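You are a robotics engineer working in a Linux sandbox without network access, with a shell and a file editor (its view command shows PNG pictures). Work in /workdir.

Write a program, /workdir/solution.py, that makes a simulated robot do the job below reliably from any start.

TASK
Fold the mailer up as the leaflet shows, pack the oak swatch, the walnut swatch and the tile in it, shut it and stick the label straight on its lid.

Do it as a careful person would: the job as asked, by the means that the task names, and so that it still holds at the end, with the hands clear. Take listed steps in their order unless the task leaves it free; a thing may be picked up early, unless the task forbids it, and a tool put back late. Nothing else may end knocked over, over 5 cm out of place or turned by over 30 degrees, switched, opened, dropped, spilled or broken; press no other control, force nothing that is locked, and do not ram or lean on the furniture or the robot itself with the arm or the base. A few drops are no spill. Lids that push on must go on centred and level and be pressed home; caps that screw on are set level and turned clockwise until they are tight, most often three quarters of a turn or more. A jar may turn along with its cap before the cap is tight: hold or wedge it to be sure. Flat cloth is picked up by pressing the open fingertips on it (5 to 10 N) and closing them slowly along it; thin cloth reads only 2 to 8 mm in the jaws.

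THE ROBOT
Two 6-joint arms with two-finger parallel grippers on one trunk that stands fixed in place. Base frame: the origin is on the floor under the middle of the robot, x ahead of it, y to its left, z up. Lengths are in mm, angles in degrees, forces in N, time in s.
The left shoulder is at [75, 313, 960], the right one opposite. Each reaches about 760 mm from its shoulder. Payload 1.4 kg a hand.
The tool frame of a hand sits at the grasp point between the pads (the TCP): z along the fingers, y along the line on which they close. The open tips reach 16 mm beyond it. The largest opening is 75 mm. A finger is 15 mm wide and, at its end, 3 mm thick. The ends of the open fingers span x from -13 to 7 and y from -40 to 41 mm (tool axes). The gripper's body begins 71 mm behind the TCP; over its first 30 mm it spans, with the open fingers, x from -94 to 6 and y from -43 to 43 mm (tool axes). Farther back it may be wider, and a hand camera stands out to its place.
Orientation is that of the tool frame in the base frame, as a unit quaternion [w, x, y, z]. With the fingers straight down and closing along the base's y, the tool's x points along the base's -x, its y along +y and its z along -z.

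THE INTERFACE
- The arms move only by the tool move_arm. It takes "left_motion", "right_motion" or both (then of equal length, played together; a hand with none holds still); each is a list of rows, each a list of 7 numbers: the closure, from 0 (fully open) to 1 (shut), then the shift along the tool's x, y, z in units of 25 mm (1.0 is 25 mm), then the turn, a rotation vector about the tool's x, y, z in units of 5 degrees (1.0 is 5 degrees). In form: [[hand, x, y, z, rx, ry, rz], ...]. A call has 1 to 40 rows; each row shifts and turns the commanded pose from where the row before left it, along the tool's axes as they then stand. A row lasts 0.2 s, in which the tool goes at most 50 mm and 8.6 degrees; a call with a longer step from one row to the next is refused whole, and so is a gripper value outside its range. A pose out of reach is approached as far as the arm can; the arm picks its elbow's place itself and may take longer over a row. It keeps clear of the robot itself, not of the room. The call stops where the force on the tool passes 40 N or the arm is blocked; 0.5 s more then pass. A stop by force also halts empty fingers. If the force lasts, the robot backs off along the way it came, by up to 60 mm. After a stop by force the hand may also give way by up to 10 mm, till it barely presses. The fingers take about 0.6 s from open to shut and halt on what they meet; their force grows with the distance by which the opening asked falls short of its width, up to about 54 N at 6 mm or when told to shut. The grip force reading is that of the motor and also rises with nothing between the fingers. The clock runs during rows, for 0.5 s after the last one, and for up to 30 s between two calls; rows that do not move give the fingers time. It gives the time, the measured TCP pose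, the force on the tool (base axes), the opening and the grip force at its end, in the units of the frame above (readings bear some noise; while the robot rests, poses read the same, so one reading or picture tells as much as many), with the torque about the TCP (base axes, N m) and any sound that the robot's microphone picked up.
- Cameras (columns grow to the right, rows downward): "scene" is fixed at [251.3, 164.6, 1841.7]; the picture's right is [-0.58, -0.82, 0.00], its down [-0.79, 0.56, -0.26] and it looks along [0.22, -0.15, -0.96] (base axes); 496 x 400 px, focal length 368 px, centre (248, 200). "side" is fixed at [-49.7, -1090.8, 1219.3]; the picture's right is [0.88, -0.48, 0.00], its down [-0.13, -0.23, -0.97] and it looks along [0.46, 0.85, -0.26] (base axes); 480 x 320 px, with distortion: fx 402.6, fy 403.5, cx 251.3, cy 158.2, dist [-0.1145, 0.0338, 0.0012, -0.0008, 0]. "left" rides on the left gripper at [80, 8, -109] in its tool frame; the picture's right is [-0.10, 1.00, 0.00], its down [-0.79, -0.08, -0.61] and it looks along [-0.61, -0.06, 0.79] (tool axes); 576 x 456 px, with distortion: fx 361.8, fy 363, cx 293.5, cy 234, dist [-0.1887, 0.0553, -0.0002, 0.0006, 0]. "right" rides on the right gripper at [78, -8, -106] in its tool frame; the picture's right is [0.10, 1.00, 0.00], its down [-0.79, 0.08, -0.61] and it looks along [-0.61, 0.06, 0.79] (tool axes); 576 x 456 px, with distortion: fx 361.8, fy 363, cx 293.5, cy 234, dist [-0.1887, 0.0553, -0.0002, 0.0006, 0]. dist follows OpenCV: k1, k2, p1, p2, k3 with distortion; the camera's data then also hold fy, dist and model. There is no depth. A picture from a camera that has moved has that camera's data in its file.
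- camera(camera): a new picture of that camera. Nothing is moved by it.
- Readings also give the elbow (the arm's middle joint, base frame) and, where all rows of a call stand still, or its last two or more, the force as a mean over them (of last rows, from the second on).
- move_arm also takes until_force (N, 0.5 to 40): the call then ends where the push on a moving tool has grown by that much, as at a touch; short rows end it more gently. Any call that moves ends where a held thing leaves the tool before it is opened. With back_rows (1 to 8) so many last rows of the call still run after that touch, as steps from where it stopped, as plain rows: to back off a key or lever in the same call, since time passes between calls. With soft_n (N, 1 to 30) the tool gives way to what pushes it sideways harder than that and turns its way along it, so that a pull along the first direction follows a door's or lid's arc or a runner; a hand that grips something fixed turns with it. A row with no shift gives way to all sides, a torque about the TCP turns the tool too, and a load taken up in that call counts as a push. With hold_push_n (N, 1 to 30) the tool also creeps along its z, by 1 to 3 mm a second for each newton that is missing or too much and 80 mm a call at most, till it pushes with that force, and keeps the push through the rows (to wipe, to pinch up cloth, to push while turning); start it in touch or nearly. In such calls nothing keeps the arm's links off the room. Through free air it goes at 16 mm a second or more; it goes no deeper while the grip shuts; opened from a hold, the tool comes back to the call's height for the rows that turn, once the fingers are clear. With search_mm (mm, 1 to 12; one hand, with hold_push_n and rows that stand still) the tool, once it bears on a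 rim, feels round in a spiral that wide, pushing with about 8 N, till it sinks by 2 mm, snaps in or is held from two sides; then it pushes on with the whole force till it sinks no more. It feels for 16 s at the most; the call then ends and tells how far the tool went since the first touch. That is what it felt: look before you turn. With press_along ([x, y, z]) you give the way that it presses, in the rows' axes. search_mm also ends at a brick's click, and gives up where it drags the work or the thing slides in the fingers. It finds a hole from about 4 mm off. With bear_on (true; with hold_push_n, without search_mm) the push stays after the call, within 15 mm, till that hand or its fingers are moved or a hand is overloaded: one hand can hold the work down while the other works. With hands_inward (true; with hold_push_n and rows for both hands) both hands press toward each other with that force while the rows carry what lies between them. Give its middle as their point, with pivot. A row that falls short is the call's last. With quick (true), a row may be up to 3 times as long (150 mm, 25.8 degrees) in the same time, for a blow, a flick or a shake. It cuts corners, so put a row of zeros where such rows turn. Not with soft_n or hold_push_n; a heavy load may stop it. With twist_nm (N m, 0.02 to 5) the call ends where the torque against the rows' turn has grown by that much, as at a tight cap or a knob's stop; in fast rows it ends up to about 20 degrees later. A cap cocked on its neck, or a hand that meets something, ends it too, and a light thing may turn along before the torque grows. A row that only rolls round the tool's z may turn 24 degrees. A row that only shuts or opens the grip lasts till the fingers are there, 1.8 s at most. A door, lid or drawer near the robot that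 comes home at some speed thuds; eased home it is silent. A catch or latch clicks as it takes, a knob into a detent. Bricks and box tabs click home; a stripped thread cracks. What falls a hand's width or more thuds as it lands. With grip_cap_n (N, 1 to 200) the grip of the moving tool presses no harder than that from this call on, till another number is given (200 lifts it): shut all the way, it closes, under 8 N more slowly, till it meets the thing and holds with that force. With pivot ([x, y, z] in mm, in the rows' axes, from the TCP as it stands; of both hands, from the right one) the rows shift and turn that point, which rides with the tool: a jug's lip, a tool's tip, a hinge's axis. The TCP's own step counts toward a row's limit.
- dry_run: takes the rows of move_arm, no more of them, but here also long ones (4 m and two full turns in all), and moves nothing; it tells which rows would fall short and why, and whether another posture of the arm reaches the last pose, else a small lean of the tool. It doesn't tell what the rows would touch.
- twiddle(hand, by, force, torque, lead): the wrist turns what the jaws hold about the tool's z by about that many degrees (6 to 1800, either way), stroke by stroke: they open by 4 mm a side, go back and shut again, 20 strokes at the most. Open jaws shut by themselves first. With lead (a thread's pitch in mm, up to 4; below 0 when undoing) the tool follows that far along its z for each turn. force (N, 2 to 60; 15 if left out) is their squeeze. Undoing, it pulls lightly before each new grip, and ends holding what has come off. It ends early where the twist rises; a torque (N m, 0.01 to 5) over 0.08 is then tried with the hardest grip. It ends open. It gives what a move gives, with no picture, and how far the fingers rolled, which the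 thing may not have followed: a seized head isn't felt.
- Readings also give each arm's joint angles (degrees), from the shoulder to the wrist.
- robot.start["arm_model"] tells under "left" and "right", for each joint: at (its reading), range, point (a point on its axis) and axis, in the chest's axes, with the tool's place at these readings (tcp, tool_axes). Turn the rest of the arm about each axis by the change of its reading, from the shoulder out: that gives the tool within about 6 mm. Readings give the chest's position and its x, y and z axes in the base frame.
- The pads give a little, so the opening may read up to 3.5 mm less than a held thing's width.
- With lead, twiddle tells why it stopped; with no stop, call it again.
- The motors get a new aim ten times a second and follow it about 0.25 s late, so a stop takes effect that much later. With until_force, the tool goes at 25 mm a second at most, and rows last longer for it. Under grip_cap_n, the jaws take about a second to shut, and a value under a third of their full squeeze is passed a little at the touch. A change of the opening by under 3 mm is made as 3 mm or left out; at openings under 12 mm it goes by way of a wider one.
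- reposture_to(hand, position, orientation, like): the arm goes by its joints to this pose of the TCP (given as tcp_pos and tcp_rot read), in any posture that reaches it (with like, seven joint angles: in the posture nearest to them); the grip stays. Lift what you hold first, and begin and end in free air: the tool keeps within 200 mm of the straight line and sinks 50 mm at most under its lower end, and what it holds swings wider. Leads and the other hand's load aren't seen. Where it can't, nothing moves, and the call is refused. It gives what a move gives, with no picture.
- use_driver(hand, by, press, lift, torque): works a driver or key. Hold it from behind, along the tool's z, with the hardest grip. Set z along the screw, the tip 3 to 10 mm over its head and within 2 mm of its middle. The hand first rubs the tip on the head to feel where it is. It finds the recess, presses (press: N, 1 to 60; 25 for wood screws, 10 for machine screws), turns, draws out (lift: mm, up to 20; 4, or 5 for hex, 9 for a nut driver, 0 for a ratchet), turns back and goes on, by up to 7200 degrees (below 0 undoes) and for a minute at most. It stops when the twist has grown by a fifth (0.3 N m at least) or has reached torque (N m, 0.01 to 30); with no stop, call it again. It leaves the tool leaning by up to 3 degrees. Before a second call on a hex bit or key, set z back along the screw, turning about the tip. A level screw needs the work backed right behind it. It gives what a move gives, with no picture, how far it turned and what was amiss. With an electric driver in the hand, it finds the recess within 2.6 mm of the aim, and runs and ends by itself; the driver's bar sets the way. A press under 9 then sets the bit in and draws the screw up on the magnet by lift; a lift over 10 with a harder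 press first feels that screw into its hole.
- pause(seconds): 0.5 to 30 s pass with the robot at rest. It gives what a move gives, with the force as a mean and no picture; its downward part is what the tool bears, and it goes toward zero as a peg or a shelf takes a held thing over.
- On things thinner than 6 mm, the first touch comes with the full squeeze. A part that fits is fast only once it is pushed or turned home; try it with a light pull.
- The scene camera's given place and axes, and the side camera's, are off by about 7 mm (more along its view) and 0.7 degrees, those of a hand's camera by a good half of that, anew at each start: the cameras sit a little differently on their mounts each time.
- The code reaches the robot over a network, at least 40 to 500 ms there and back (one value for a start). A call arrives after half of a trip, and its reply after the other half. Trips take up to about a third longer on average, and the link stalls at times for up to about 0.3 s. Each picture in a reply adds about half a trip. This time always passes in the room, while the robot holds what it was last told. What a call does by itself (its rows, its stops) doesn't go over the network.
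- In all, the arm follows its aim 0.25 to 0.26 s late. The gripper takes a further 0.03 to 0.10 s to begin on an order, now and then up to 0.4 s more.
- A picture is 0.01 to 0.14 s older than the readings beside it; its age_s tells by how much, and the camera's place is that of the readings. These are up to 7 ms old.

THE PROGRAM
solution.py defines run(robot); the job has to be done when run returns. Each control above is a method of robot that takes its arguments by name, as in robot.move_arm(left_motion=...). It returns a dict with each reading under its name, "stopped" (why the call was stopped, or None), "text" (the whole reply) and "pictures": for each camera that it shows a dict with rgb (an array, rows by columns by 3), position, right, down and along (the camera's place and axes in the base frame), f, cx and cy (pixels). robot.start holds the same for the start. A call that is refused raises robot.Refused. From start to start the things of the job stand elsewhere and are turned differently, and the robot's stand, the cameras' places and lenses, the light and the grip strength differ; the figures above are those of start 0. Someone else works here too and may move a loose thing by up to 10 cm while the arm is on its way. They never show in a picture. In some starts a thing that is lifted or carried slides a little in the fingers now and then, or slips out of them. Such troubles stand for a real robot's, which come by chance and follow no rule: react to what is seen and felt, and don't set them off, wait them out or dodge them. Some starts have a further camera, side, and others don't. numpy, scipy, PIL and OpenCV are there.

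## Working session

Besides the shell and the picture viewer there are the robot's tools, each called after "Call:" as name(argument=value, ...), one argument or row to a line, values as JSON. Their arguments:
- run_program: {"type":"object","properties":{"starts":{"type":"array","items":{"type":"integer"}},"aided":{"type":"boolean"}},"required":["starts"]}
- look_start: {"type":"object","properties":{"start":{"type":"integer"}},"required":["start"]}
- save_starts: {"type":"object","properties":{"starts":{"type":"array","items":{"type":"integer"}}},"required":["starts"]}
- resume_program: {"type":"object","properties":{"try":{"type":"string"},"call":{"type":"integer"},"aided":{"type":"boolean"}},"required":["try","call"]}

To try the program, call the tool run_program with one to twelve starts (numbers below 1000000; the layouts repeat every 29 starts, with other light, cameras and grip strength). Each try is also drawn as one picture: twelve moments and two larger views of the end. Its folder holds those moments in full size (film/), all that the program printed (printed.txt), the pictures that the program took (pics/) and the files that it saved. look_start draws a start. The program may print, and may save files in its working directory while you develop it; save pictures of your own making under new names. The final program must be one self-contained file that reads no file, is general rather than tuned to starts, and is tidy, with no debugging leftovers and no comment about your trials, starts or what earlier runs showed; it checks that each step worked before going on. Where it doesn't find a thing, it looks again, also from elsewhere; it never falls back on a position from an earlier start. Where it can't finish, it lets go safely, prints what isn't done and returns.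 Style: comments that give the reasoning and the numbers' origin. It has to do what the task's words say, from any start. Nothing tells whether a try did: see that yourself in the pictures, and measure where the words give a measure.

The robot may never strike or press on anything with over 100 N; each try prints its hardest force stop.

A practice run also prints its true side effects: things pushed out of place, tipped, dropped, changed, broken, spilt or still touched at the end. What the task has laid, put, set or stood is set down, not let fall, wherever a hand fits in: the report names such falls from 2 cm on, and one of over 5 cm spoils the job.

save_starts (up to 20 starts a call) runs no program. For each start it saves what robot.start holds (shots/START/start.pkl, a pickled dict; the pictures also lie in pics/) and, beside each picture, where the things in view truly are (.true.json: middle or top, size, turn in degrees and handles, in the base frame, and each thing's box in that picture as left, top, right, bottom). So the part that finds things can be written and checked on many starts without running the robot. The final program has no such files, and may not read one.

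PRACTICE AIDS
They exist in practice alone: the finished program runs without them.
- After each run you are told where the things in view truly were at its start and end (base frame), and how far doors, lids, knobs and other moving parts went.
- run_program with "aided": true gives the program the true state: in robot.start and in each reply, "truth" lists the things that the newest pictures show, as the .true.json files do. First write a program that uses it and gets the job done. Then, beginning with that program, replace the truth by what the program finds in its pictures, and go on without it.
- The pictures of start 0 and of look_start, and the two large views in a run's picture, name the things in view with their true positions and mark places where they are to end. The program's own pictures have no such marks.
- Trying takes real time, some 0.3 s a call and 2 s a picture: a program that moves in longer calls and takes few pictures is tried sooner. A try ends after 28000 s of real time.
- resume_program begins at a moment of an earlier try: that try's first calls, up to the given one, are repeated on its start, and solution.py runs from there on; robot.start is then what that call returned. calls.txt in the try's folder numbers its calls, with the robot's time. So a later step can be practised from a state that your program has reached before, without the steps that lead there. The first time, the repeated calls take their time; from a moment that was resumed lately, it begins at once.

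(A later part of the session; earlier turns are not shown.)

```bash
cd /workdir && cat src/c_model.py src/d_vision.py
```

```text
# ---------------------------------------------------------------- the mailer
# Its own axes, from the middle of its floor: u to the right as seen from the front wall, v toward
# the lid, w up. The die-cut outline was traced from close pictures of the flat blank.

CARD = 2.6                      # thickness
HALF_LENGTH, HALF_WIDTH, WALL = 93.3, 56.5, 63.2       # between the creases
EAR_HINGE, WING_HINGE, LID_HINGE, TUCK_HINGE = 90.0, 82.0, 119.7, 229.3
SIDE_EDGE, FRONT_EDGE, TUCK_EDGE = 225.0, -119.0, 286.0


def both_halves(right_half):
    return right_half + [(-u, v) for u, v in reversed(right_half)]


def panels():
    """name: (parent, a point of its crease, the flat direction away from that crease, outline)"""
    found = {
        "floor": (None, (0, 0), (0, 1), both_halves([(93.3, -56.5), (93.3, 56.5)])),
        "front": ("floor", (0, -56.5), (0, -1),
                  both_halves([(0.1, -109), (5, -110.3), (8.7, -114), (10, -119), (90, -119), (90, -56.5)])),
        "back": ("floor", (0, 56.5), (0, 1), both_halves([(90, 56.5), (90, 119.7)])),
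        "lid": ("back", (0, LID_HINGE), (0, 1), both_halves([(82, LID_HINGE), (82, TUCK_HINGE)])),
        "tuck": ("lid", (0, TUCK_HINGE), (0, 1),
                 both_halves([(77, TUCK_HINGE), (77, 265), (74, 275), (66, 283), (55, 286)])),
    }
    ear = [(90, 59.5), (142, 59.5), (142, 102), (118, 116), (90, 117.5)]
    for side, s in (("right", 1), ("left", -1)):
        for name, parent, crease, outline in (
                ("front ear", "front", 90, [(u, -v) for u, v in ear]),
                ("back ear", "back", 90, ear),
                ("outer", "floor", 93.3, [(93.3, -57), (156.4, -57), (156.4, 57), (93.3, 57)]),
                ("top", side + " outer", 156.4, [(156.4, -55), (163.1, -55), (163.1, 55), (156.4, 55)]),
                ("inner", side + " top", 163.1,
                 [(163.1, -53.5), (225, -50.5), (225, -39), (227, -39), (227, -19), (225, -19), (225, 19),
                  (227, 19), (227, 39), (225, 39), (225, 50.5), (163.1, 53.5)]),
                ("wing", "lid", 82, [(82, 122), (98, 128), (112, 138), (124, 152), (136, 170), (137, 204),
                                     (82, 223)])):
            found[side + " " + name] = (parent, (s * crease, 0), (s, 0), [(s * u, v) for u, v in outline])
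    return found


PANELS = panels()
NAMES = list(PANELS)
CREASES = NAMES[1:]


def panel_map():
    """Which panel each square millimetre of the flat blank belongs to (-1: none)."""
    grid = np.full((440, 480), -1, np.int16)
    for i, name in enumerate(NAMES):
        corners = np.round((np.array(PANELS[name][3]) + (240, 130)) * 16).astype(np.int32)
        cv2.fillPoly(grid, [corners], i, shift=4)
    return grid


def outline_points(spacing=5):
    """Points along each panel's rim: their panel, flat place and outward direction."""
    owner, places, normals = [], [], []
    for i, name in enumerate(NAMES):
        corners = np.array(PANELS[name][3], float)
        sense = np.sign(cv2.contourArea(corners.astype(np.float32), oriented=True))
        for a, b in zip(corners, np.roll(corners, -1, 0)):
            count = int(round(norm(b - a) / spacing))
            for k in range(count):
                along = unit(b - a)
                owner.append(i)
                places.append([*(a + (b - a) * (k + .5) / count), 0])
                normals.append([sense * along[1], -sense * along[0], 0])
    return np.array(owner), np.array(places), np.array(normals)


PANEL_MAP = panel_map()
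RIM_OWNER, RIM_PLACE, RIM_NORMAL = outline_points()


class Mailer:
    """Where the mailer lies and how far each crease is folded (0 flat, 90 as in the finished box)."""

    def __init__(self, origin, yaw, angles=None):
        self.origin, self.yaw = np.array(origin, float), float(yaw)     # origin lies on the table top
        self.angles = dict.fromkeys(CREASES, 0.0) | dict(angles or {})
        self.axes = turn(Z * yaw)

    def folded(self, angles):
        return Mailer(self.origin, self.yaw, self.angles | angles)

    def shifted(self, dx, dy, dyaw):
        return Mailer(self.origin + (dx, dy, 0), self.yaw + dyaw, self.angles)

    def toward(self, other, t):
        return Mailer(self.origin + (other.origin - self.origin) * t, self.yaw + (other.yaw - self.yaw) * t,
                      self.angles)

    def point(self, u, v, w=0.0):
        return self.origin + self.axes @ (u, v, w)

    def own(self, p):
        return (p - self.origin) @ self.axes

    def pose(self, place, heading, tilt=0, lean=0, opening=0.0, push=(0, 0, 0)):
        """A pose in the mailer's axes; heading 0 points from the front wall to the lid, 90 to the left."""
        return Pose(self.point(*place), tool(self.yaw + 90 + heading, tilt, lean), opening, self.axes @ push)

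    def frames(self):
        """For each panel, the turn and shift that take its flat middle plane to the room."""
        frames = {"floor": (self.axes, self.origin + Z * CARD / 2)}
        for name in CREASES:
            parent, crease, away, _ = PANELS[name]
            fold, crease = turn(vec(away[1], -away[0], 0) * self.angles[name]), vec(*crease, 0)
            R, t = frames[parent]
            frames[name] = R @ fold, t + R @ (crease - fold @ crease)
        return np.array([frames[n][0] for n in NAMES]), np.array([frames[n][1] for n in NAMES])

    def on(self, name, u, v, w=0.0):
        """Where a point of the flat blank has got to with its panel; w is toward the inside face."""
        R, t = self.frames()
        i = NAMES.index(name)
        return R[i] @ (u, v, w) + t[i]

    def hit(self, eye, rays):
        """The first panel that each ray meets (-1: none) and how far along the ray."""
        first, nearest = np.full(len(rays), -1), np.full(len(rays), np.inf)
        for i, (R, t) in enumerate(zip(*self.frames())):
            start, way = (eye - t) @ R, rays @ R
            far = -start[2] / np.where(np.abs(way[:, 2]) < 1e-9, 1e-9, way[:, 2])
            cell = np.clip(start[:2] + far[:, None] * way[:, :2] + (240.5, 130.5), 0, (479, 439)).astype(int)
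            met = (PANEL_MAP[cell[:, 1], cell[:, 0]] == i) & (far > 0) & (far < nearest)
            first[met], nearest[met] = i, far[met]
        return first, nearest


class Crease:
    """Places and hand poses about one crease. Angles count from the panel's flat position.

    facing (1 or -1) says whether the hand faces along the crease's u or v, or against it."""

    def __init__(self, mailer, name, facing=1):
        parent, point, away, _ = PANELS[name]
        R, t = (each[NAMES.index(parent)] for each in mailer.frames())
        self.origin, self.out, self.up = R @ (*point, 0) + t, R @ (*away, 0), R[:, 2]
        self.along = R @ (abs(away[1]), abs(away[0]), 0)
        self.ahead, self.axis = facing * self.along, np.cross(self.out, self.up)

    def radial(self, angle):
        return cos(angle) * self.out + sin(angle) * self.up

    def flat(self, along, out, up=0.0):
        return self.origin + along * self.along + out * self.out + up * self.up

    def polar(self, along, radius, angle, inward=0.0):
        return self.flat(along, 0) + radius * self.radial(angle) + inward * self.radial(angle + 90)

    def own(self, p):
        """Along the crease, distance from it and angle about it."""
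        along, out, up = (p - self.origin) @ np.array([self.along, self.out, self.up]).T
        return vec(along, np.hypot(out, up), bearing((out, up)))

    def pose(self, p, angle, tilt, opening=0.0, finger=0, push=(0, 0, 0)):
        """Fingers parallel to the panel at that angle, pointing at the crease and tilted ahead.

        At p is the leading corner of the inner fingertip (finger 1), of the outer one (-1) or between them."""
        z = cos(tilt) * -self.radial(angle) + sin(tilt) * self.ahead
        x = cos(tilt) * -self.ahead - sin(tilt) * self.radial(angle)
        to_finger = finger * opening / 2 * self.radial(angle + 90)
        return Pose(p - to_finger - TIP_HALF * np.sign(tilt) * x, np.array([x, np.cross(z, x), z]).T, opening,
                    push, np.cross(to_finger, push))


def flap_depth(name):
    """From a panel's crease to its far edge, without the inner walls' tabs."""
    _, point, away, outline = PANELS[name]
    return float(((np.array(outline) - point) @ away).max()) - 2 * ("inner" in name)

# ---------------------------------------------------------------- pictures


class View:
    """A picture with its camera's lens and place."""

    def __init__(self, data):
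        self.rgb = np.asarray(data["rgb"])
        self.focal = vec(data["f"], data.get("fy", data["f"]))
        self.centre = vec(data["cx"], data["cy"])
        self.dist = np.array(data.get("dist", np.zeros(5)), float)
        u, _, vt = np.linalg.svd(np.array([data["right"], data["down"], data["along"]], float).T)
        self.eye, self.axes = np.array(data["position"], float), u @ vt
        self.doubt = vec(8, 8, 12, .8, .8, .8)      # of the place and turn of the camera
        soft = cv2.GaussianBlur(self.rgb.astype(np.float32), (0, 0), .7) + 2
        self.light = soft.max(2)
        # Card is brown and the table blue-grey; this ratio tells them apart in sun and shade alike.
        self.warmth = (soft[..., 0] - soft[..., 2]) / (soft[..., 0] + soft[..., 2])
        self.hidden = np.zeros(self.light.shape, bool)

    def nudged(self, change):
        other = object.__new__(View)
        other.__dict__.update(self.__dict__, eye=self.eye + change[:3], axes=turn(change[3:6]) @ self.axes)
        return other

    def pixels(self, points):
        """Where points show; NaN behind the camera or far to its side, where the lens model fails."""
        local = (np.asarray(points, float) - self.eye) @ self.axes
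        flat = local[..., :2] / np.maximum(local[..., 2:], 1e-6)
        flat[(np.abs(flat) > 1.5).any(-1)] = np.nan
        x, y = flat[..., 0], flat[..., 1]
        k1, k2, p1, p2, k3 = self.dist
        r = x * x + y * y
        bend = 1 + r * (k1 + r * (k2 + r * k3))
        return self.centre + self.focal * np.stack([x * bend + 2 * p1 * x * y + p2 * (r + 2 * x * x),
                                                    y * bend + p1 * (r + 2 * y * y) + 2 * p2 * x * y], -1)

    def rays(self, pixels):
        seen = ((np.asarray(pixels, float) - self.centre) / self.focal).reshape(-1, 1, 2)
        flat = cv2.undistortPointsIter(seen, np.eye(3), self.dist, None, None, (3, 20, 1e-8))[:, 0]
        return np.c_[flat, np.ones(len(flat))] @ self.axes.T

    def on_level(self, pixels, z):
        rays = self.rays(pixels)
        return self.eye + rays * (z - self.eye[2]) / rays[:, 2:]

    def masked(self, image):
        return np.where(self.hidden, np.nan, image).astype(np.float32)

    def hide_black(self):
        """Mark the black hands: broad, dark and without colour."""
        dark = (self.light < .45 * np.percentile(self.light, 75)) & (self.warmth < .14)
        dark = cv2.morphologyEx(dark.astype(np.uint8), cv2.MORPH_OPEN, np.ones((5, 5)))
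        self.hidden |= cv2.dilate(dark, np.ones((7, 7))) > 0


def sample(image, pixels):
    """The image between its pixels; NaN outside of it."""
    where = np.nan_to_num(pixels, nan=-9).astype(np.float32)
    shape = where.shape[:-1]
    where = where.reshape(-1, shape[-1], 2)
    if not where.size:
        return np.zeros(shape + image.shape[2:], np.float32)
    values = cv2.remap(image, where[..., 0], where[..., 1], cv2.INTER_LINEAR,
                       borderMode=cv2.BORDER_CONSTANT, borderValue=(np.nan,) * 3)
    return values.reshape(shape + image.shape[2:])


def rim_points(mailer, chosen, sink):
    """Room places and outward directions of rim points, sink mm off the card's middle plane."""
    R, t = mailer.frames()
    owner = RIM_OWNER[chosen]
    places = RIM_PLACE[chosen] + np.outer(sink, Z)
    return np.einsum("nij,nj->ni", R[owner], places) + t[owner], np.einsum("nij,nj->ni", R[owner], RIM_NORMAL[chosen])


def visible_rim(view, mailer):
    """The rim points that stand out against what is not card: index, sink, pixel and outward direction there."""
    chosen = np.arange(len(RIM_OWNER))
    places, outward = rim_points(mailer, chosen, np.zeros(len(chosen)))
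    faces = mailer.frames()[0][RIM_OWNER][:, :, 2]
    to_eye = view.eye - places
    # A cut edge turned toward the camera is dark, and reads as half card; else the near face bounds it.
    sink = np.where((to_eye * outward).sum(1) > 0, 0, np.sign((to_eye * faces).sum(1)) * CARD / 2)
    places = places + faces * sink[:, None]
    pixels = view.pixels(places)
    along = view.pixels(places + np.cross(faces, outward)) - pixels
    normals = along[:, ::-1] * (1, -1) / np.maximum(np.linalg.norm(along, axis=1, keepdims=True), 1e-9)
    normals *= np.sign(((view.pixels(places + outward) - pixels) * normals).sum(1, keepdims=True))
    size = vec(*view.light.shape[::-1])
    chosen = np.flatnonzero((np.abs(pixels - size / 2) < size / 2 + 40).all(1) & np.isfinite(normals).all(1))
    if not len(chosen):
        return chosen, sink[chosen], pixels[chosen], normals[chosen]
    gap = np.maximum(2.0, 3.0 * view.focal[0] / np.linalg.norm(to_eye[chosen], axis=1))[:, None]
    probes = [pixels[chosen] + k * gap * normals[chosen] for k in (-1, 1, 2)]
    met = mailer.hit(view.eye, view.rays(np.concatenate(probes)))[0].reshape(3, -1)
    chosen = chosen[(met[0] >= 0) & (met[1] < 0) & (met[2] < 0)]
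    return chosen, sink[chosen], pixels[chosen], normals[chosen]


def find_steps(image, pixels, normals, reach):
    """How far along each normal the image falls most steeply, and by how much."""
    offsets = np.arange(-reach - 2, reach + 2.01, .5)
    profile = sample(image, pixels[:, None] + normals[:, None] * offsets[:, None])
    fall = (profile[:, :-8] + profile[:, 2:-6] - profile[:, 6:-2] - profile[:, 8:]) / 2
    whole = np.isfinite(fall).all(1)
    fall = np.nan_to_num(fall)
    near = np.abs(np.arange(fall.shape[1]) - fall.argmax(1)[:, None]) < 6
    weights = np.clip(fall - .7 * fall.max(1, keepdims=True), 0, None) * near
    return (weights * offsets[4:-4]).sum(1) / (weights.sum(1) + 1e-9), np.where(whole, fall.max(1), np.nan)


CARD_WARMTH = 0.3       # above the table's


def card_edges(view, mailer, reach):
    """Rim points matched to the picture, and the share of those in sight that found an edge."""
    chosen, sink, pixels, normals = visible_rim(view, mailer)
    offsets, falls = find_steps(view.masked(view.warmth / CARD_WARMTH), pixels, normals, reach)
    good = np.nan_to_num(falls) > .35
    found = (pixels + offsets[:, None] * normals)[good]
    return (chosen[good], sink[good], found, normals[good]), good.sum() / max(np.isfinite(falls).sum(), 1)


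def edge_errors(view, mailer, edges):
    chosen, sink, found, normals = edges
    return np.nan_to_num(((view.pixels(rim_points(mailer, chosen, sink)[0]) - found) * normals).sum(1), nan=30)


def sight_blank(view, mailer):
    """Fit a hand camera's place to the flat blank: the view put right, and how well that is known."""
    _, _, pixels, normals = visible_rim(view, mailer)
    if len(pixels) < 40:
        return None
    # Up to 6 degrees and 20 mm of error shift the picture by some 60 pixels: find that shift first.
    image = view.masked(np.clip(view.warmth / CARD_WARMTH, -.2, 1))
    shifts = np.stack(np.meshgrid(*[np.arange(-66, 67, 3)] * 2), -1).reshape(-1, 1, 2)
    contrast = sample(image, pixels - 5 * normals + shifts) - sample(image, pixels + 5 * normals + shifts)
    dx, dy = shifts[np.nansum(contrast, 1).argmax(), 0]
    change = np.r_[0, 0, 0, np.degrees(view.axes @ (dy, -dx, 0) / view.focal[0])]
    for reach in (14, 10, 7, 5, 3, 3):
        edges, share = card_edges(view.nudged(change), mailer, reach)
        if len(edges[0]) < 40:
            return None
        fit = least_squares(lambda x: np.r_[edge_errors(view.nudged(x), mailer, edges), x[:3] / 30, x[3:] / 10],
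                            change, loss="cauchy", f_scale=reach / 5, max_nfev=12)
        change = fit.x
    if share < .6 or np.median(np.abs(fit.fun)) > .7:
        return None
    return view.nudged(change), np.linalg.inv(fit.jac.T @ fit.jac)


FINGER_CORNERS = np.array([[6.5, -39, 15.5], [6.5, 39, 15.5]])      # topmost in a hand camera's picture


def finger_pixels(light, guesses):
    """The tops of the two open black fingers in a picture that is light around them, or None."""
    found = []
    for guess in guesses:
        left, top = np.round(guess).astype(int) - 32
        patch = cv2.resize(light[top:top + 72, left:left + 64], None, fx=4, fy=4, interpolation=cv2.INTER_CUBIC)
        black, behind = np.percentile(patch, 3), np.median(patch[:32])
        labels = cv2.connectedComponents((patch < (black + behind) / 2).astype(np.uint8))[1]
        if behind < 1.6 * black or not labels[-1].any():
            return None
        rows, columns = np.nonzero(labels == np.bincount(labels[-1][labels[-1] > 0]).argmax())
        if rows.min() < 8:
            return None
        crown = (rows >= rows.min() + 6) & (rows < rows.min() + 12)
        found.append((left, top) + (vec(columns[crown].mean(), rows.min()) + .5) / 4 - .5)
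    return np.array(found)


class HandView(View):
    """A picture from a hand, placed by what is known of that arm's errors."""

    def __init__(self, data, arm):
        super().__init__(data)
        p, R = arm.read_pose
        self.arm, self.q, self.torques = arm, arm.q.copy(), arm.weight_torques(arm.q)
        self.mount = R.T @ (self.eye - p), R.T @ self.axes
        self.eye, self.axes = self.placed(arm.error)
        self.doubt = vec(1.2, 1.2, 1.2, .2, .2, .2)
        self.hide_black()

    def mounted(self, error):
        return self.mount[0] + error[21:24], turn(error[18:21]) @ self.mount[1]

    def placed(self, error):
        p, R = self.arm.truly(self.q, error, self.torques)
        eye, axes = self.mounted(error)
        return p + R @ eye, R @ axes

    def own_fingers(self, error):
        """The pixels at which the open fingers' corners should show."""
        view = self.nudged(np.zeros(6))
        view.eye, view.axes = self.mounted(error)
        return view.pixels(FINGER_CORNERS)


def calibrate(sightings, fingers, mailer):
    """Fit both arms' errors and the blank's place to the sightings; returns the blank and the worst miss."""
    arms = list(fingers)
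    weights = []
    for view, seen, spread in sightings:
        # The joints' play isn't modelled: it leaves about a millimetre and 0.2 degrees in each sighting.
        weights.append(np.linalg.cholesky(np.linalg.inv(spread + np.diag(view.doubt ** 2))).T)

    def misses(x):
        errors = {arm: x[4 + 24 * i:28 + 24 * i] for i, arm in enumerate(arms)}
        swivel, out = turn(Z * x[3]), []
        for (view, seen, _), weight in zip(sightings, weights):
            eye, axes = view.placed(errors[view.arm])
            eye = mailer.origin + swivel.T @ (eye - mailer.origin - x[:3])
            out.append(weight @ np.r_[eye - seen.eye, rotvec(swivel.T @ axes @ seen.axes.T)])
        for arm, (view, pixels) in fingers.items():
            out += [(errors[arm] - ERROR_USUAL) / ERROR_SPREAD, (view.own_fingers(errors[arm]) - pixels).ravel() / .7]
        return np.concatenate(out + [x[:4] / 100])

    start = np.concatenate([np.zeros(4)] + [arm.error for arm in arms])
    fit = least_squares(misses, start, loss="soft_l1", f_scale=2, x_scale="jac", max_nfev=25)
    for i, arm in enumerate(arms):
        arm.error = fit.x[4 + 24 * i:28 + 24 * i]
    each = np.linalg.norm(fit.fun[:6 * len(sightings)].reshape(-1, 6), axis=1)
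    return Mailer(mailer.origin + fit.x[:3], mailer.yaw + fit.x[3], mailer.angles), each
```

```bash
cd /workdir && cat src/e_shape.py src/g_hands.py src/h_move.py
```

```text
# ---------------------------------------------------------------- room for the hands

# A finger's sections from its tip up, measured in side views: tool z, its back in x, its thickness.
FINGER = ((16, -8, 3), (3, -18, 6), (-10, -28, 9), (-19, -37, 13), (-28, -47, 19), (-37, -66, 26),
          (-45, -94, 33), (-58, -94, 33))
# The hand as balls (x, y, z, radius) in tool axes: the shut fingers; the body, wrist and camera.
FINGER_BALLS = np.array([(x, side * (y + 1e-6), z, 0) for z, back, thick in FINGER for side in (-1, 1)
                         for x in np.linspace(back, 7, 2 + int((7 - back) / 12))
                         for y in np.linspace(0, thick, 2 + int(thick / 12))])
BODY_BALLS = np.array([(x, y, -72, 12) for x in np.linspace(-84, -4, 6) for y in np.linspace(-42, 42, 6)]
                      + [(-CRANK, 0, z, 31) for z in range(-95, -200, -20)] + [(-80, y, -92, 14) for y in (-16, 16)]
                      + [(x, 0, -120, 5) for x in range(-10, 80, 10)] + [(90, y, -117, 19) for y in (-8, 8)], float)
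SAMPLE = vec(70, 45, 16)
ELBOW_BENT = 28     # a straighter arm reads small torques as large forces, and is stopped


def finger_points(opening):
    """Points on both fingers, from the middle between their tips, in tool axes."""
    return FINGER_BALLS[:, :3] - TIP + np.outer(np.sign(FINGER_BALLS[:, 1]), Y) * max(opening, 0) / 2


def arm_balls(arm, q, opening):
    """Fingers, hand, wrist and forearm as balls in the room."""
    read, _, points, axes = arm.chain(q)
    p, R = arm.truly(q)
    points = points + p - read
    motor = [[*(points[4] + arm.side * axes[4] * d), 38] for d in (0, 20, 40, 58)]
    links = [[*(points[3] + (other - points[3]) * t), 40]
             for other, steps in ((points[4], (.5,)), (points[2], (0, .15, .3, .45, .6, .8, 1))) for t in steps]
    return np.vstack([np.c_[p + (finger_points(opening) + TIP) @ R.T, FINGER_BALLS[:, 3]],
                      np.c_[p + BODY_BALLS[:, :3] @ R.T, BODY_BALLS[:, 3]], motor, links])


def ball_gap(a, b):
    """The least distance between two sets of balls."""
    square = (a[:, :3] ** 2).sum(1)[:, None] + (b[:, :3] ** 2).sum(1) - 2 * a[:, :3] @ b[:, :3].T
    return float((np.sqrt(np.maximum(square, 0)) - a[:, 3:] - b[:, 3]).min())


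class Box:
    def __init__(self, centre, size, axes=np.eye(3)):
        self.centre, self.half, self.axes = np.array(centre, float), np.array(size, float) / 2, axes

    @property
    def yaw(self):
        return bearing(self.axes[:, 0])

    def distance(self, points):
        """From the box's surface; below zero inside."""
        beyond = np.abs((points - self.centre) @ self.axes) - self.half
        return np.linalg.norm(np.maximum(beyond, 0), axis=-1) + np.minimum(beyond.max(-1), 0)

    def gap(self, balls):
        return float((self.distance(balls[:, :3]) - balls[:, 3]).min())


# The beam that the arms stand on, 20 mm larger all round: the robot keeps clear of it by its own readings.
BEAM = Box((30, 0, 803), (280, 920, 104))


class Sheet:
    """One of the mailer's panels where it stands."""

    BEYOND = [cv2.distanceTransform((PANEL_MAP != i).astype(np.uint8), cv2.DIST_L2, 5) for i in range(len(NAMES))]

    def __init__(self, index, axes, shift):
        self.beyond, self.axes, self.shift = self.BEYOND[index], axes, shift

    def gap(self, balls):
        u, v, w = ((balls[:, :3] - self.shift) @ self.axes + (240.5, 130.5, 0)).T
        column, row = np.clip(u, 0, 479), np.clip(v, 0, 439)
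        aside = self.beyond[row.astype(int), column.astype(int)] + np.hypot(u - column, v - row)
        return float((np.hypot(aside, w) - CARD / 2 - balls[:, 3]).min())


def sheets(mailer):
    return {name: Sheet(i, R, t) for i, (name, R, t) in enumerate(zip(NAMES, *mailer.frames()))}


class Room:
    """What the hands have to keep clear of, and ways round it."""

    def __init__(self, body):
        self.body = body
        self.table = None       # a Box
        self.things = {}        # name: Box of the feeder, the leaflet and the samples
        self.mailer = None

    @property
    def top(self):
        return self.table.centre[2] + self.table.half[2]

    @property
    def edge(self):
        return self.table.centre[0] - self.table.half[0]

    def obstacles(self, mailer=None):
        mailer = mailer or self.mailer
        return {"table": self.table} | self.things | (sheets(mailer) if mailer else {})

    def other_balls(self, arm, pose=None):
        """The other arm as it stands, or as it would at the pose."""
        other = self.body.other(arm)
        q = other.solve(pose, spare=-3) if pose else other.q
        return arm_balls(other, q, (pose or other).opening)

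    @staticmethod
    def clearance(arm, q, opening, boxes, other, touching=()):
        """The arm's least distance from anything; its fingers may touch what touching names."""
        balls = arm_balls(arm, q, opening)
        gaps = [BEAM.gap(balls[:-6]) + 15, ball_gap(balls, other) - 5]
        gaps += [box.gap(balls[len(FINGER_BALLS) * (name in touching):]) for name, box in boxes.items()]
        return min(gaps)

    def margin(self, arm, poses, touching=(), beside=None, boxes=None):
        """The least clearance over the poses; a degree of a joint's leeway counts as 4 mm."""
        boxes, other, least = boxes or self.obstacles(), self.other_balls(arm, beside), np.inf
        for pose in poses:
            q = arm.solve(pose, spare=0)
            if q is None:
                return -np.inf
            aim = q + arm.yielding(q, pose)
            least = min(least, 4 * arm.leeway(q), 4 * arm.leeway(aim), min(q[2], aim[2]) - ELBOW_BENT,
                        self.clearance(arm, q, pose.opening, boxes, other, touching))
            if pose.push.any():
                least = min(least, self.clearance(arm, aim, pose.opening, {}, other))
        return least

    def way_clearance(self, arm, poses, boxes, other, enough):
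        """The least clearance on a swing through the poses, leaving out its very ends."""
        q, way = arm.q, []
        for pose in poses:
            aim = arm.solve(pose)
            if aim is None:
                return -np.inf
            way += [(a, pose.opening) for a in self.body.between(arm, q, aim, step=22, angle=10)]
            q = aim
        least = np.inf
        for q, opening in way[:-1]:
            least = min(least, self.clearance(arm, q, max(opening, arm.opening), boxes, other))
            if least < enough:
                break
        return least

    def travel(self, arm, pose, without=()):
        """Swing through free air to the pose, by the first way that is well clear or else the clearest."""
        boxes = {name: box for name, box in self.obstacles().items() if name not in without}
        other, here = self.other_balls(arm), arm.at().but(opening=arm.goal.opening)

        def raised(end, height):
            """Above that end of the way; drawn in toward the shoulder where it would be out of reach."""
            inward = unit((arm.shoulder - end.p) * (1, 1, 0))
            for drawn in (0, 20, 40, 70):
                over = end.but(Z * max(height - end.p[2], 0) + inward * drawn)
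                if arm.solve(over) is not None:
                    break
            return over

        ways = [[pose]]
        for height in self.top + vec(70, 120, 170, 230):
            ways += [[raised(here, height), raised(pose, height), pose]]
        rest = arm.home().but(opening=pose.opening)
        for height in self.top + vec(120, 200):
            ways += [[raised(here, height), rest, raised(pose, height), pose]]
        best, chosen = 3, None
        for way in ways:
            clearance = self.way_clearance(arm, way, boxes, other, best)
            if clearance > best + 2 * bool(chosen):
                best, chosen = clearance, way
            if best >= 22:
                break
        if not chosen:
            raise Trouble("no free way for the %s hand" % arm.name)
        if not self.body.swing(arm, *chosen, rest=1):
            raise Trouble("the %s hand met something on its way" % arm.name)


def bearing_on(point, R, way, opening=0.0, force=0.0):
    """The pose in which the fingertips' foremost corner along that way is at the point and pushes."""
    corners = finger_points(opening)[FINGER_BALLS[:, 2] == TIP[2]] @ R.T
    ahead = corners @ way
    corner = corners[ahead > ahead.max() - .3].mean(0)
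    return Pose(point - corner, R, opening, force * way, np.cross(corner, force * way))

# ---------------------------------------------------------------- what the hands do

PRESS = 18          # N on the card: enough for friction to hold it, and well short of the 40 N stop
FRICTION = .55      # of card on the table
KEPT = .595         # the share of a bend that a crease keeps ...
CREEP = 7           # ... once it has been held for so many seconds


def crease_moment(name, angle):
    """N mm that hold a crease at that angle: all of the first 12 degrees is spring, and 40 % of the rest."""
    length = np.ptp(np.array(PANELS[name][3]) @ np.abs(PANELS[name][2][::-1]))
    return np.sign(angle) * length * .02 * min(abs(angle), 7 + .4 * abs(angle))


def reaching(arm, p, least=0):
    """The tilt that a hand facing away from its shoulder needs to get down at p."""
    return float(np.clip((arm.outward(p)[1] - 420) / 4.4, least, 38))


class Hands:
    """The strokes that the job is made of."""

    def __init__(self, robot):
        self.robot = robot
        self.body = Body(robot)
        self.left, self.right = self.body.arms
        self.room = Room(self.body)

    @property
    def mailer(self):
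        return self.room.mailer

    def move(self, arm, *poses, **options):
        if not self.body.move(arm, *poses, **options):
            raise Trouble("the %s hand was stopped: %s" % (arm.name, self.body.reply["stopped"]))

    def stroke(self, arm, *poses, **options):
        """Move, and carry on after the stop that comes when card slides out from between the open fingers."""
        holder = self.body.other(arm)
        held = holder.goal
        for _ in range(3):
            if self.body.move(arm, *poses, **options):
                return
            if "left the tool" not in (self.body.reply["stopped"] or ""):
                break
            self.body.move(holder, held)
            poses = poses[np.argmin([norm(pose.p - arm.at().p) for pose in poses]):]
        raise Trouble("the %s hand was stopped: %s" % (arm.name, self.body.reply["stopped"]))

    def dwell(self, seconds=CREEP):
        self.body.read(self.robot.pause(seconds=seconds))

    def go_home(self, *arms):
        for arm in arms:
            if norm(arm.at().p - arm.home().p) > 30:
                self.room.travel(arm, arm.home())

    def approach(self, arm, pose, way=Z * 35, within=1.2):
        """Travel to a place that far off the pose, then go straight in and settle."""
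        self.room.travel(arm, pose.but(way))
        self.move(arm, pose, step=15, rest=1)
        self.body.settle(arm, within=within)

    def press(self, poses, force=PRESS):
        """Set fingertips down and press. The push is aimed for only once they are down."""
        for arm, pose in poses.items():
            self.room.travel(arm, pose.but(Z * 35))
        self.body.move_both({arm: [pose.but(Z * 6)] for arm, pose in poses.items()}, step=15, rest=1)
        self.body.settle(*poses, within=2.5, rounds=2)
        self.body.move_both({arm: [pose.but(push=-Z * 3), pose.but(push=-Z * force)]
                             for arm, pose in poses.items()}, step=4, rest=1)

    def lift_off(self, *arms, height=40):
        """Ease the push, then rise from where the fingertips are."""
        here = {arm: Pose(arm.at().p, arm.goal.R, arm.goal.opening) for arm in arms}
        for arm in arms:
            arm.trim = np.zeros(6)
        self.body.move_both({arm: [pose, pose.but(Z * 12), pose.but(Z * height)] for arm, pose in here.items()},
                            step=15)

    def start_flap(self, arm, name, along=0, tilt=20, facing=1):
        """Raise a flat flap's edge far enough to get a fingertip under it.

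        One fingertip stands on the card behind the crease and the other pad squeezes the flap's edge.
        Rocking about the first bends the crease by 34 degrees, of which 13 stay."""
        crease = Crease(self.mailer, name, facing)
        pivot = crease.flat(along, flap_depth(name) + 4.5 - FULL_OPENING, CARD / 2)

        def span(angle, width, opening, force, share=1.0):
            pose = crease.pose(pivot, angle, tilt, width, 1, -Z * force)
            return pose.but(opening=opening, push=pose.push, moment=share * pose.moment)

        self.approach(arm, span(88, 75, 75, 0).but(Z * 6))
        self.move(arm, span(88, 75, 75, 3, .5), span(88, 75, 75, 20, .7), step=4, rest=1)
        free = span(128, 68, 75, 0)
        self.body.move(arm, span(88, 73, 50, 20, .7), span(88, 71, 50, 21, .7), span(88, 70, 50, 22, .7),
                       span(105, 69, 50, 22), span(128, 68, 50, 22), span(128.5, 68, 50, 20), span(128, 68, 75, 18),
                       free, grip_cap_n=14)
        self.move(arm, free.but(Z * 30), grip_cap_n=200)

# ---------------------------------------------------------------- making room

SAMPLES = ("oak swatch", "walnut swatch", "tile")
STROKE = vec(100, 100, 32)          # the most that one stroke shifts and turns the blank
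GRIP_SPOTS = np.array([(u, v, CARD) for u in range(-210, 211, 30) for v in range(-90, 271, 30)
                       if PANEL_MAP[v + 116:v + 145, u + 226:u + 255].min() >= 0])


def strokes_between(a, b):
    return max(norm((b.origin - a.origin)[:2]) / STROKE[0], abs(b.yaw - a.yaw) / STROKE[2])


def stations(route, per_stroke=4):
    """Places of the mailer along a route."""
    places = []
    for a, b in zip(route, route[1:]):
        count = int(np.ceil(per_stroke * strokes_between(a, b))) + 1
        places += [a.toward(b, (i + 1) / count) for i in range(count)]
    return places


def footprint(places):
    return np.vstack([place.origin + RIM_PLACE[::3] @ place.axes.T + Z * 8 for place in places])


class Mover(Hands):
    """Sets samples aside and slides the flat blank to where both hands can work on it."""

    def route(self, goal):
        """The shortest way for the blank that keeps it on the table and off the feeder and the leaflet."""
        room, start = self.room, self.mailer
        fixed = [box for name, box in room.things.items() if name not in SAMPLES]

        def clearance(places):
            rim = footprint(places)
            # The blank's weight centres 45 mm behind the middle of its floor.
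            return min([box.distance(rim).min() for box in fixed]
                       + [place.point(0, 45)[0] - room.edge - 20 for place in places])

        short = wrap(goal.yaw - start.yaw)
        routes = []
        for swivel in (short, short - 360 * np.sign(short))[:1 + (abs(short) > 130)]:
            end = Mailer(goal.origin, start.yaw + swivel)
            routes += [[start, end]]
            routes += [[start, Mailer((x, y, goal.origin[2]), start.yaw + share * swivel), end]
                       for x in np.linspace(max(room.edge + 50, 340), min(room.edge + 200, 520), 5)
                       for y in range(-70, 180, 40) for share in (0, .25, .5, .75, 1)]
        routes.sort(key=lambda route: sum(map(strokes_between, route, route[1:])) + .2 * len(route))
        enough, best = min(25, clearance([start]) - 1, clearance([goal]) - 1), (-np.inf, None)
        for route in routes:
            best = max(best, (clearance(stations(route)), route), key=lambda each: each[0])
            if best[0] >= enough:
                break
        return best[1]

    def pressing(self, arm, spot, places):
        """Poses of shut fingers that ride on a spot of the blank through those places."""
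        points = [place.point(*spot) for place in places]
        R = tool(arm.outward(np.mean(points, 0))[0] * .7, max(reaching(arm, p) for p in points))
        return [bearing_on(p, R, -Z) for p in points]

    def grip_spots(self, places):
        """Where both hands can press on the blank all through a stroke, well apart; None if nowhere."""
        paths = np.array([place.origin + GRIP_SPOTS @ place.axes.T for place in places])
        usable = (paths[..., 0] > max(self.room.edge + 25, 300)).all(0)
        far = [np.linalg.norm((paths - arm.shoulder)[..., :2], axis=-1).max(0) for arm in self.body.arms]
        fit = [np.where(usable & (r < 590), -.4 * np.maximum(r - 450, 0)
                        - np.maximum(360 - paths[..., 0].min(0), 0), -np.inf) for r in far]
        apart = (paths[:, :, None, 1] - paths[:, None, :, 1]).min(0)
        score = np.where(apart > 140, fit[0][:, None] + fit[1] - np.abs(apart - 250) / 2, -np.inf)
        for flat in np.argsort(-score, axis=None)[:25]:
            i, j = np.unravel_index(flat, score.shape)
            if not np.isfinite(score[i, j]):
                break
            poses = {arm: self.pressing(arm, GRIP_SPOTS[k], places) for arm, k in zip(self.body.arms, (i, j))}
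            boxes = self.room.things | {"table": self.room.table}
            if all(self.room.margin(arm, [pose, pose.but(Z * 40), self.dragging(pose, poses[arm])], ("table",),
                                    other, boxes) > 12
                   for arm in poses for pose, other in zip(poses[arm], poses[self.body.other(arm)])):
                return poses
        return None

    @staticmethod
    def dragging(pose, path):
        way = path[-1].p - path[0].p
        return pose.but(push=(PRESS - 3) * (FRICTION * way / max(norm(way), 8) - Z))

    def slide_once(self, goal):
        """One stroke along the route: pressing fingertips grip the card a little better than the table does."""
        start, after = self.route(goal)[:2]
        whole = 1 / max(strokes_between(start, after), 1)
        for share in (whole, whole * .6, whole * .3):
            poses = self.grip_spots([start.toward(after, share * t) for t in (0, .5, 1)])
            if poses:
                break
        else:
            raise Trouble("the hands find no hold on the blank")
        self.press({arm: path[0] for arm, path in poses.items()}, PRESS - 3)
        self.body.move_both({arm: [self.dragging(pose, path) for pose in path] for arm, path in poses.items()},
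                            step=12, rest=1)
        self.body.settle(*poses, within=5, rounds=2, only=(X, Y), most=15)
        self.lift_off(*poses)

    def sample_grasp(self, name, tidy=False):
        """The best grasp across the sample's width, or None. One that is not tidy may be askew or off centre."""
        box, arm, found = self.room.things[name], self.left, []
        out, _ = arm.outward(box.centre)
        along = out + wrap(box.yaw - out, 180)
        for heading in (along, along - 180 * np.sign(along - out)):
            for skew in (0,) if tidy else (0, 12, 24, 34):
                for tilt in (25, 31, 37) if tidy else (25, 31, 37, 43, 15, 5):
                    for back in (0,) if tidy else (0, 12, 22):
                        cost = skew + back + abs(tilt - 25) / 2 + abs(heading - out) / 10
                        place = box.centre - back * turn(Z * heading)[:, 0] - Z * (SAMPLE[2] / 2 - 3.5)
                        R = tool(heading - skew * np.sign(heading - out), tilt)
                        found.append((cost, Pose(place + Z * TIP_HALF * sin(tilt), R, 72 if skew else 66)))
        for _, pose in sorted(found, key=lambda each: each[0]):
            if self.room.margin(arm, [pose, pose.but(Z * 28)], (name, "table") + tuple(NAMES)) > 4:
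                return pose
        return None

    def take_sample(self, name, pose):
        arm = self.left
        self.approach(arm, pose, Z * 28, within=1.5)
        self.move(arm, pose.but(opening=25), rest=4, grip_cap_n=10)
        self.move(arm, pose.but(opening=0), rest=1, grip_cap_n=200)
        if not SAMPLE[1] - 6 < arm.opening < 66:
            self.move(arm, pose.but(), pose.but(Z * 28), step=15)
            return False
        return True

    def set_down(self, pose, opening, push=3):
        """Lower what the left hand holds until the ground bears it, and let go."""
        arm = self.left
        self.move(arm, pose.but(Z * 22, 0), step=15, rest=1)
        self.body.settle(arm)
        self.move(arm, pose.but(Z * 4, 0), pose.but(opening=0, push=-Z * push), step=6, rest=1)
        if (arm.at().p - pose.p)[2] > 6:
            # Caught on a neighbour's edge: sideways it slips off that, and shoves the neighbour aside.
            self.move(arm, *[pose.but(pose.R[:, 1] * aside, 0, -Z * 3) for aside in (12, -12, 0)], step=4, rest=1)
        self.move(arm, arm.goal.but(), arm.goal.but(opening=opening), rest=2)

    def parking_place(self, name, busy):
        """The nearest free spot at which the left hand can take the sample up again with ease."""
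        room, arm, box = self.room, self.left, self.room.things[name]
        others = [room.things[other].centre for other in SAMPLES if other != name and other in room.things]
        spots = np.array([(x, y, box.centre[2]) for x in np.arange(max(room.edge + 60, 350), 620, 15)
                          for y in np.arange(250, room.table.centre[1] + room.table.half[1] - 60, 15)])
        spots = spots[np.linalg.norm((spots - arm.shoulder)[:, :2], axis=1) < 570]
        free = np.linalg.norm(spots[:, None] - busy, axis=2).min(1) > 62
        for other in others:
            free &= np.linalg.norm(spots - other, axis=1) > 90
        return sorted(spots[free], key=lambda spot: norm(spot - box.centre))

    def park(self, name, busy):
        """Carry a sample aside, low over the table, and leave it pointing away from the shoulder."""
        room, arm, box = self.room, self.left, self.room.things[name]
        grasp = self.sample_grasp(name)
        if grasp is None:
            raise Trouble("the %s is out of reach" % name)
        heading = bearing(grasp.R[:, 1]) - 90
        boxes = {key: each for key, each in room.obstacles().items() if key != name}
        for spot in self.parking_place(name, busy)[:60]:
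            swivel = wrap(arm.outward(spot)[0] - heading)
            way = [grasp.swung(box.centre, Z * swivel * t).but((spot - box.centre) * t + Z * 28, 0)
                   for t in np.linspace(0, 1, 5)]
            end = way[-1].but(-Z * 28, 60)
            if room.margin(arm, way + [end], ("table",), boxes=boxes) > 6:
                break
        else:
            raise Trouble("there is no room to set the %s aside" % name)
        if self.take_sample(name, grasp):
            self.body.move(arm, *way, step=20)
            self.set_down(end, 60)
            self.move(arm, end.but(Z * 28), step=15)
            room.things[name] = Box(spot, SAMPLE, turn(Z * (heading + swivel)))
```

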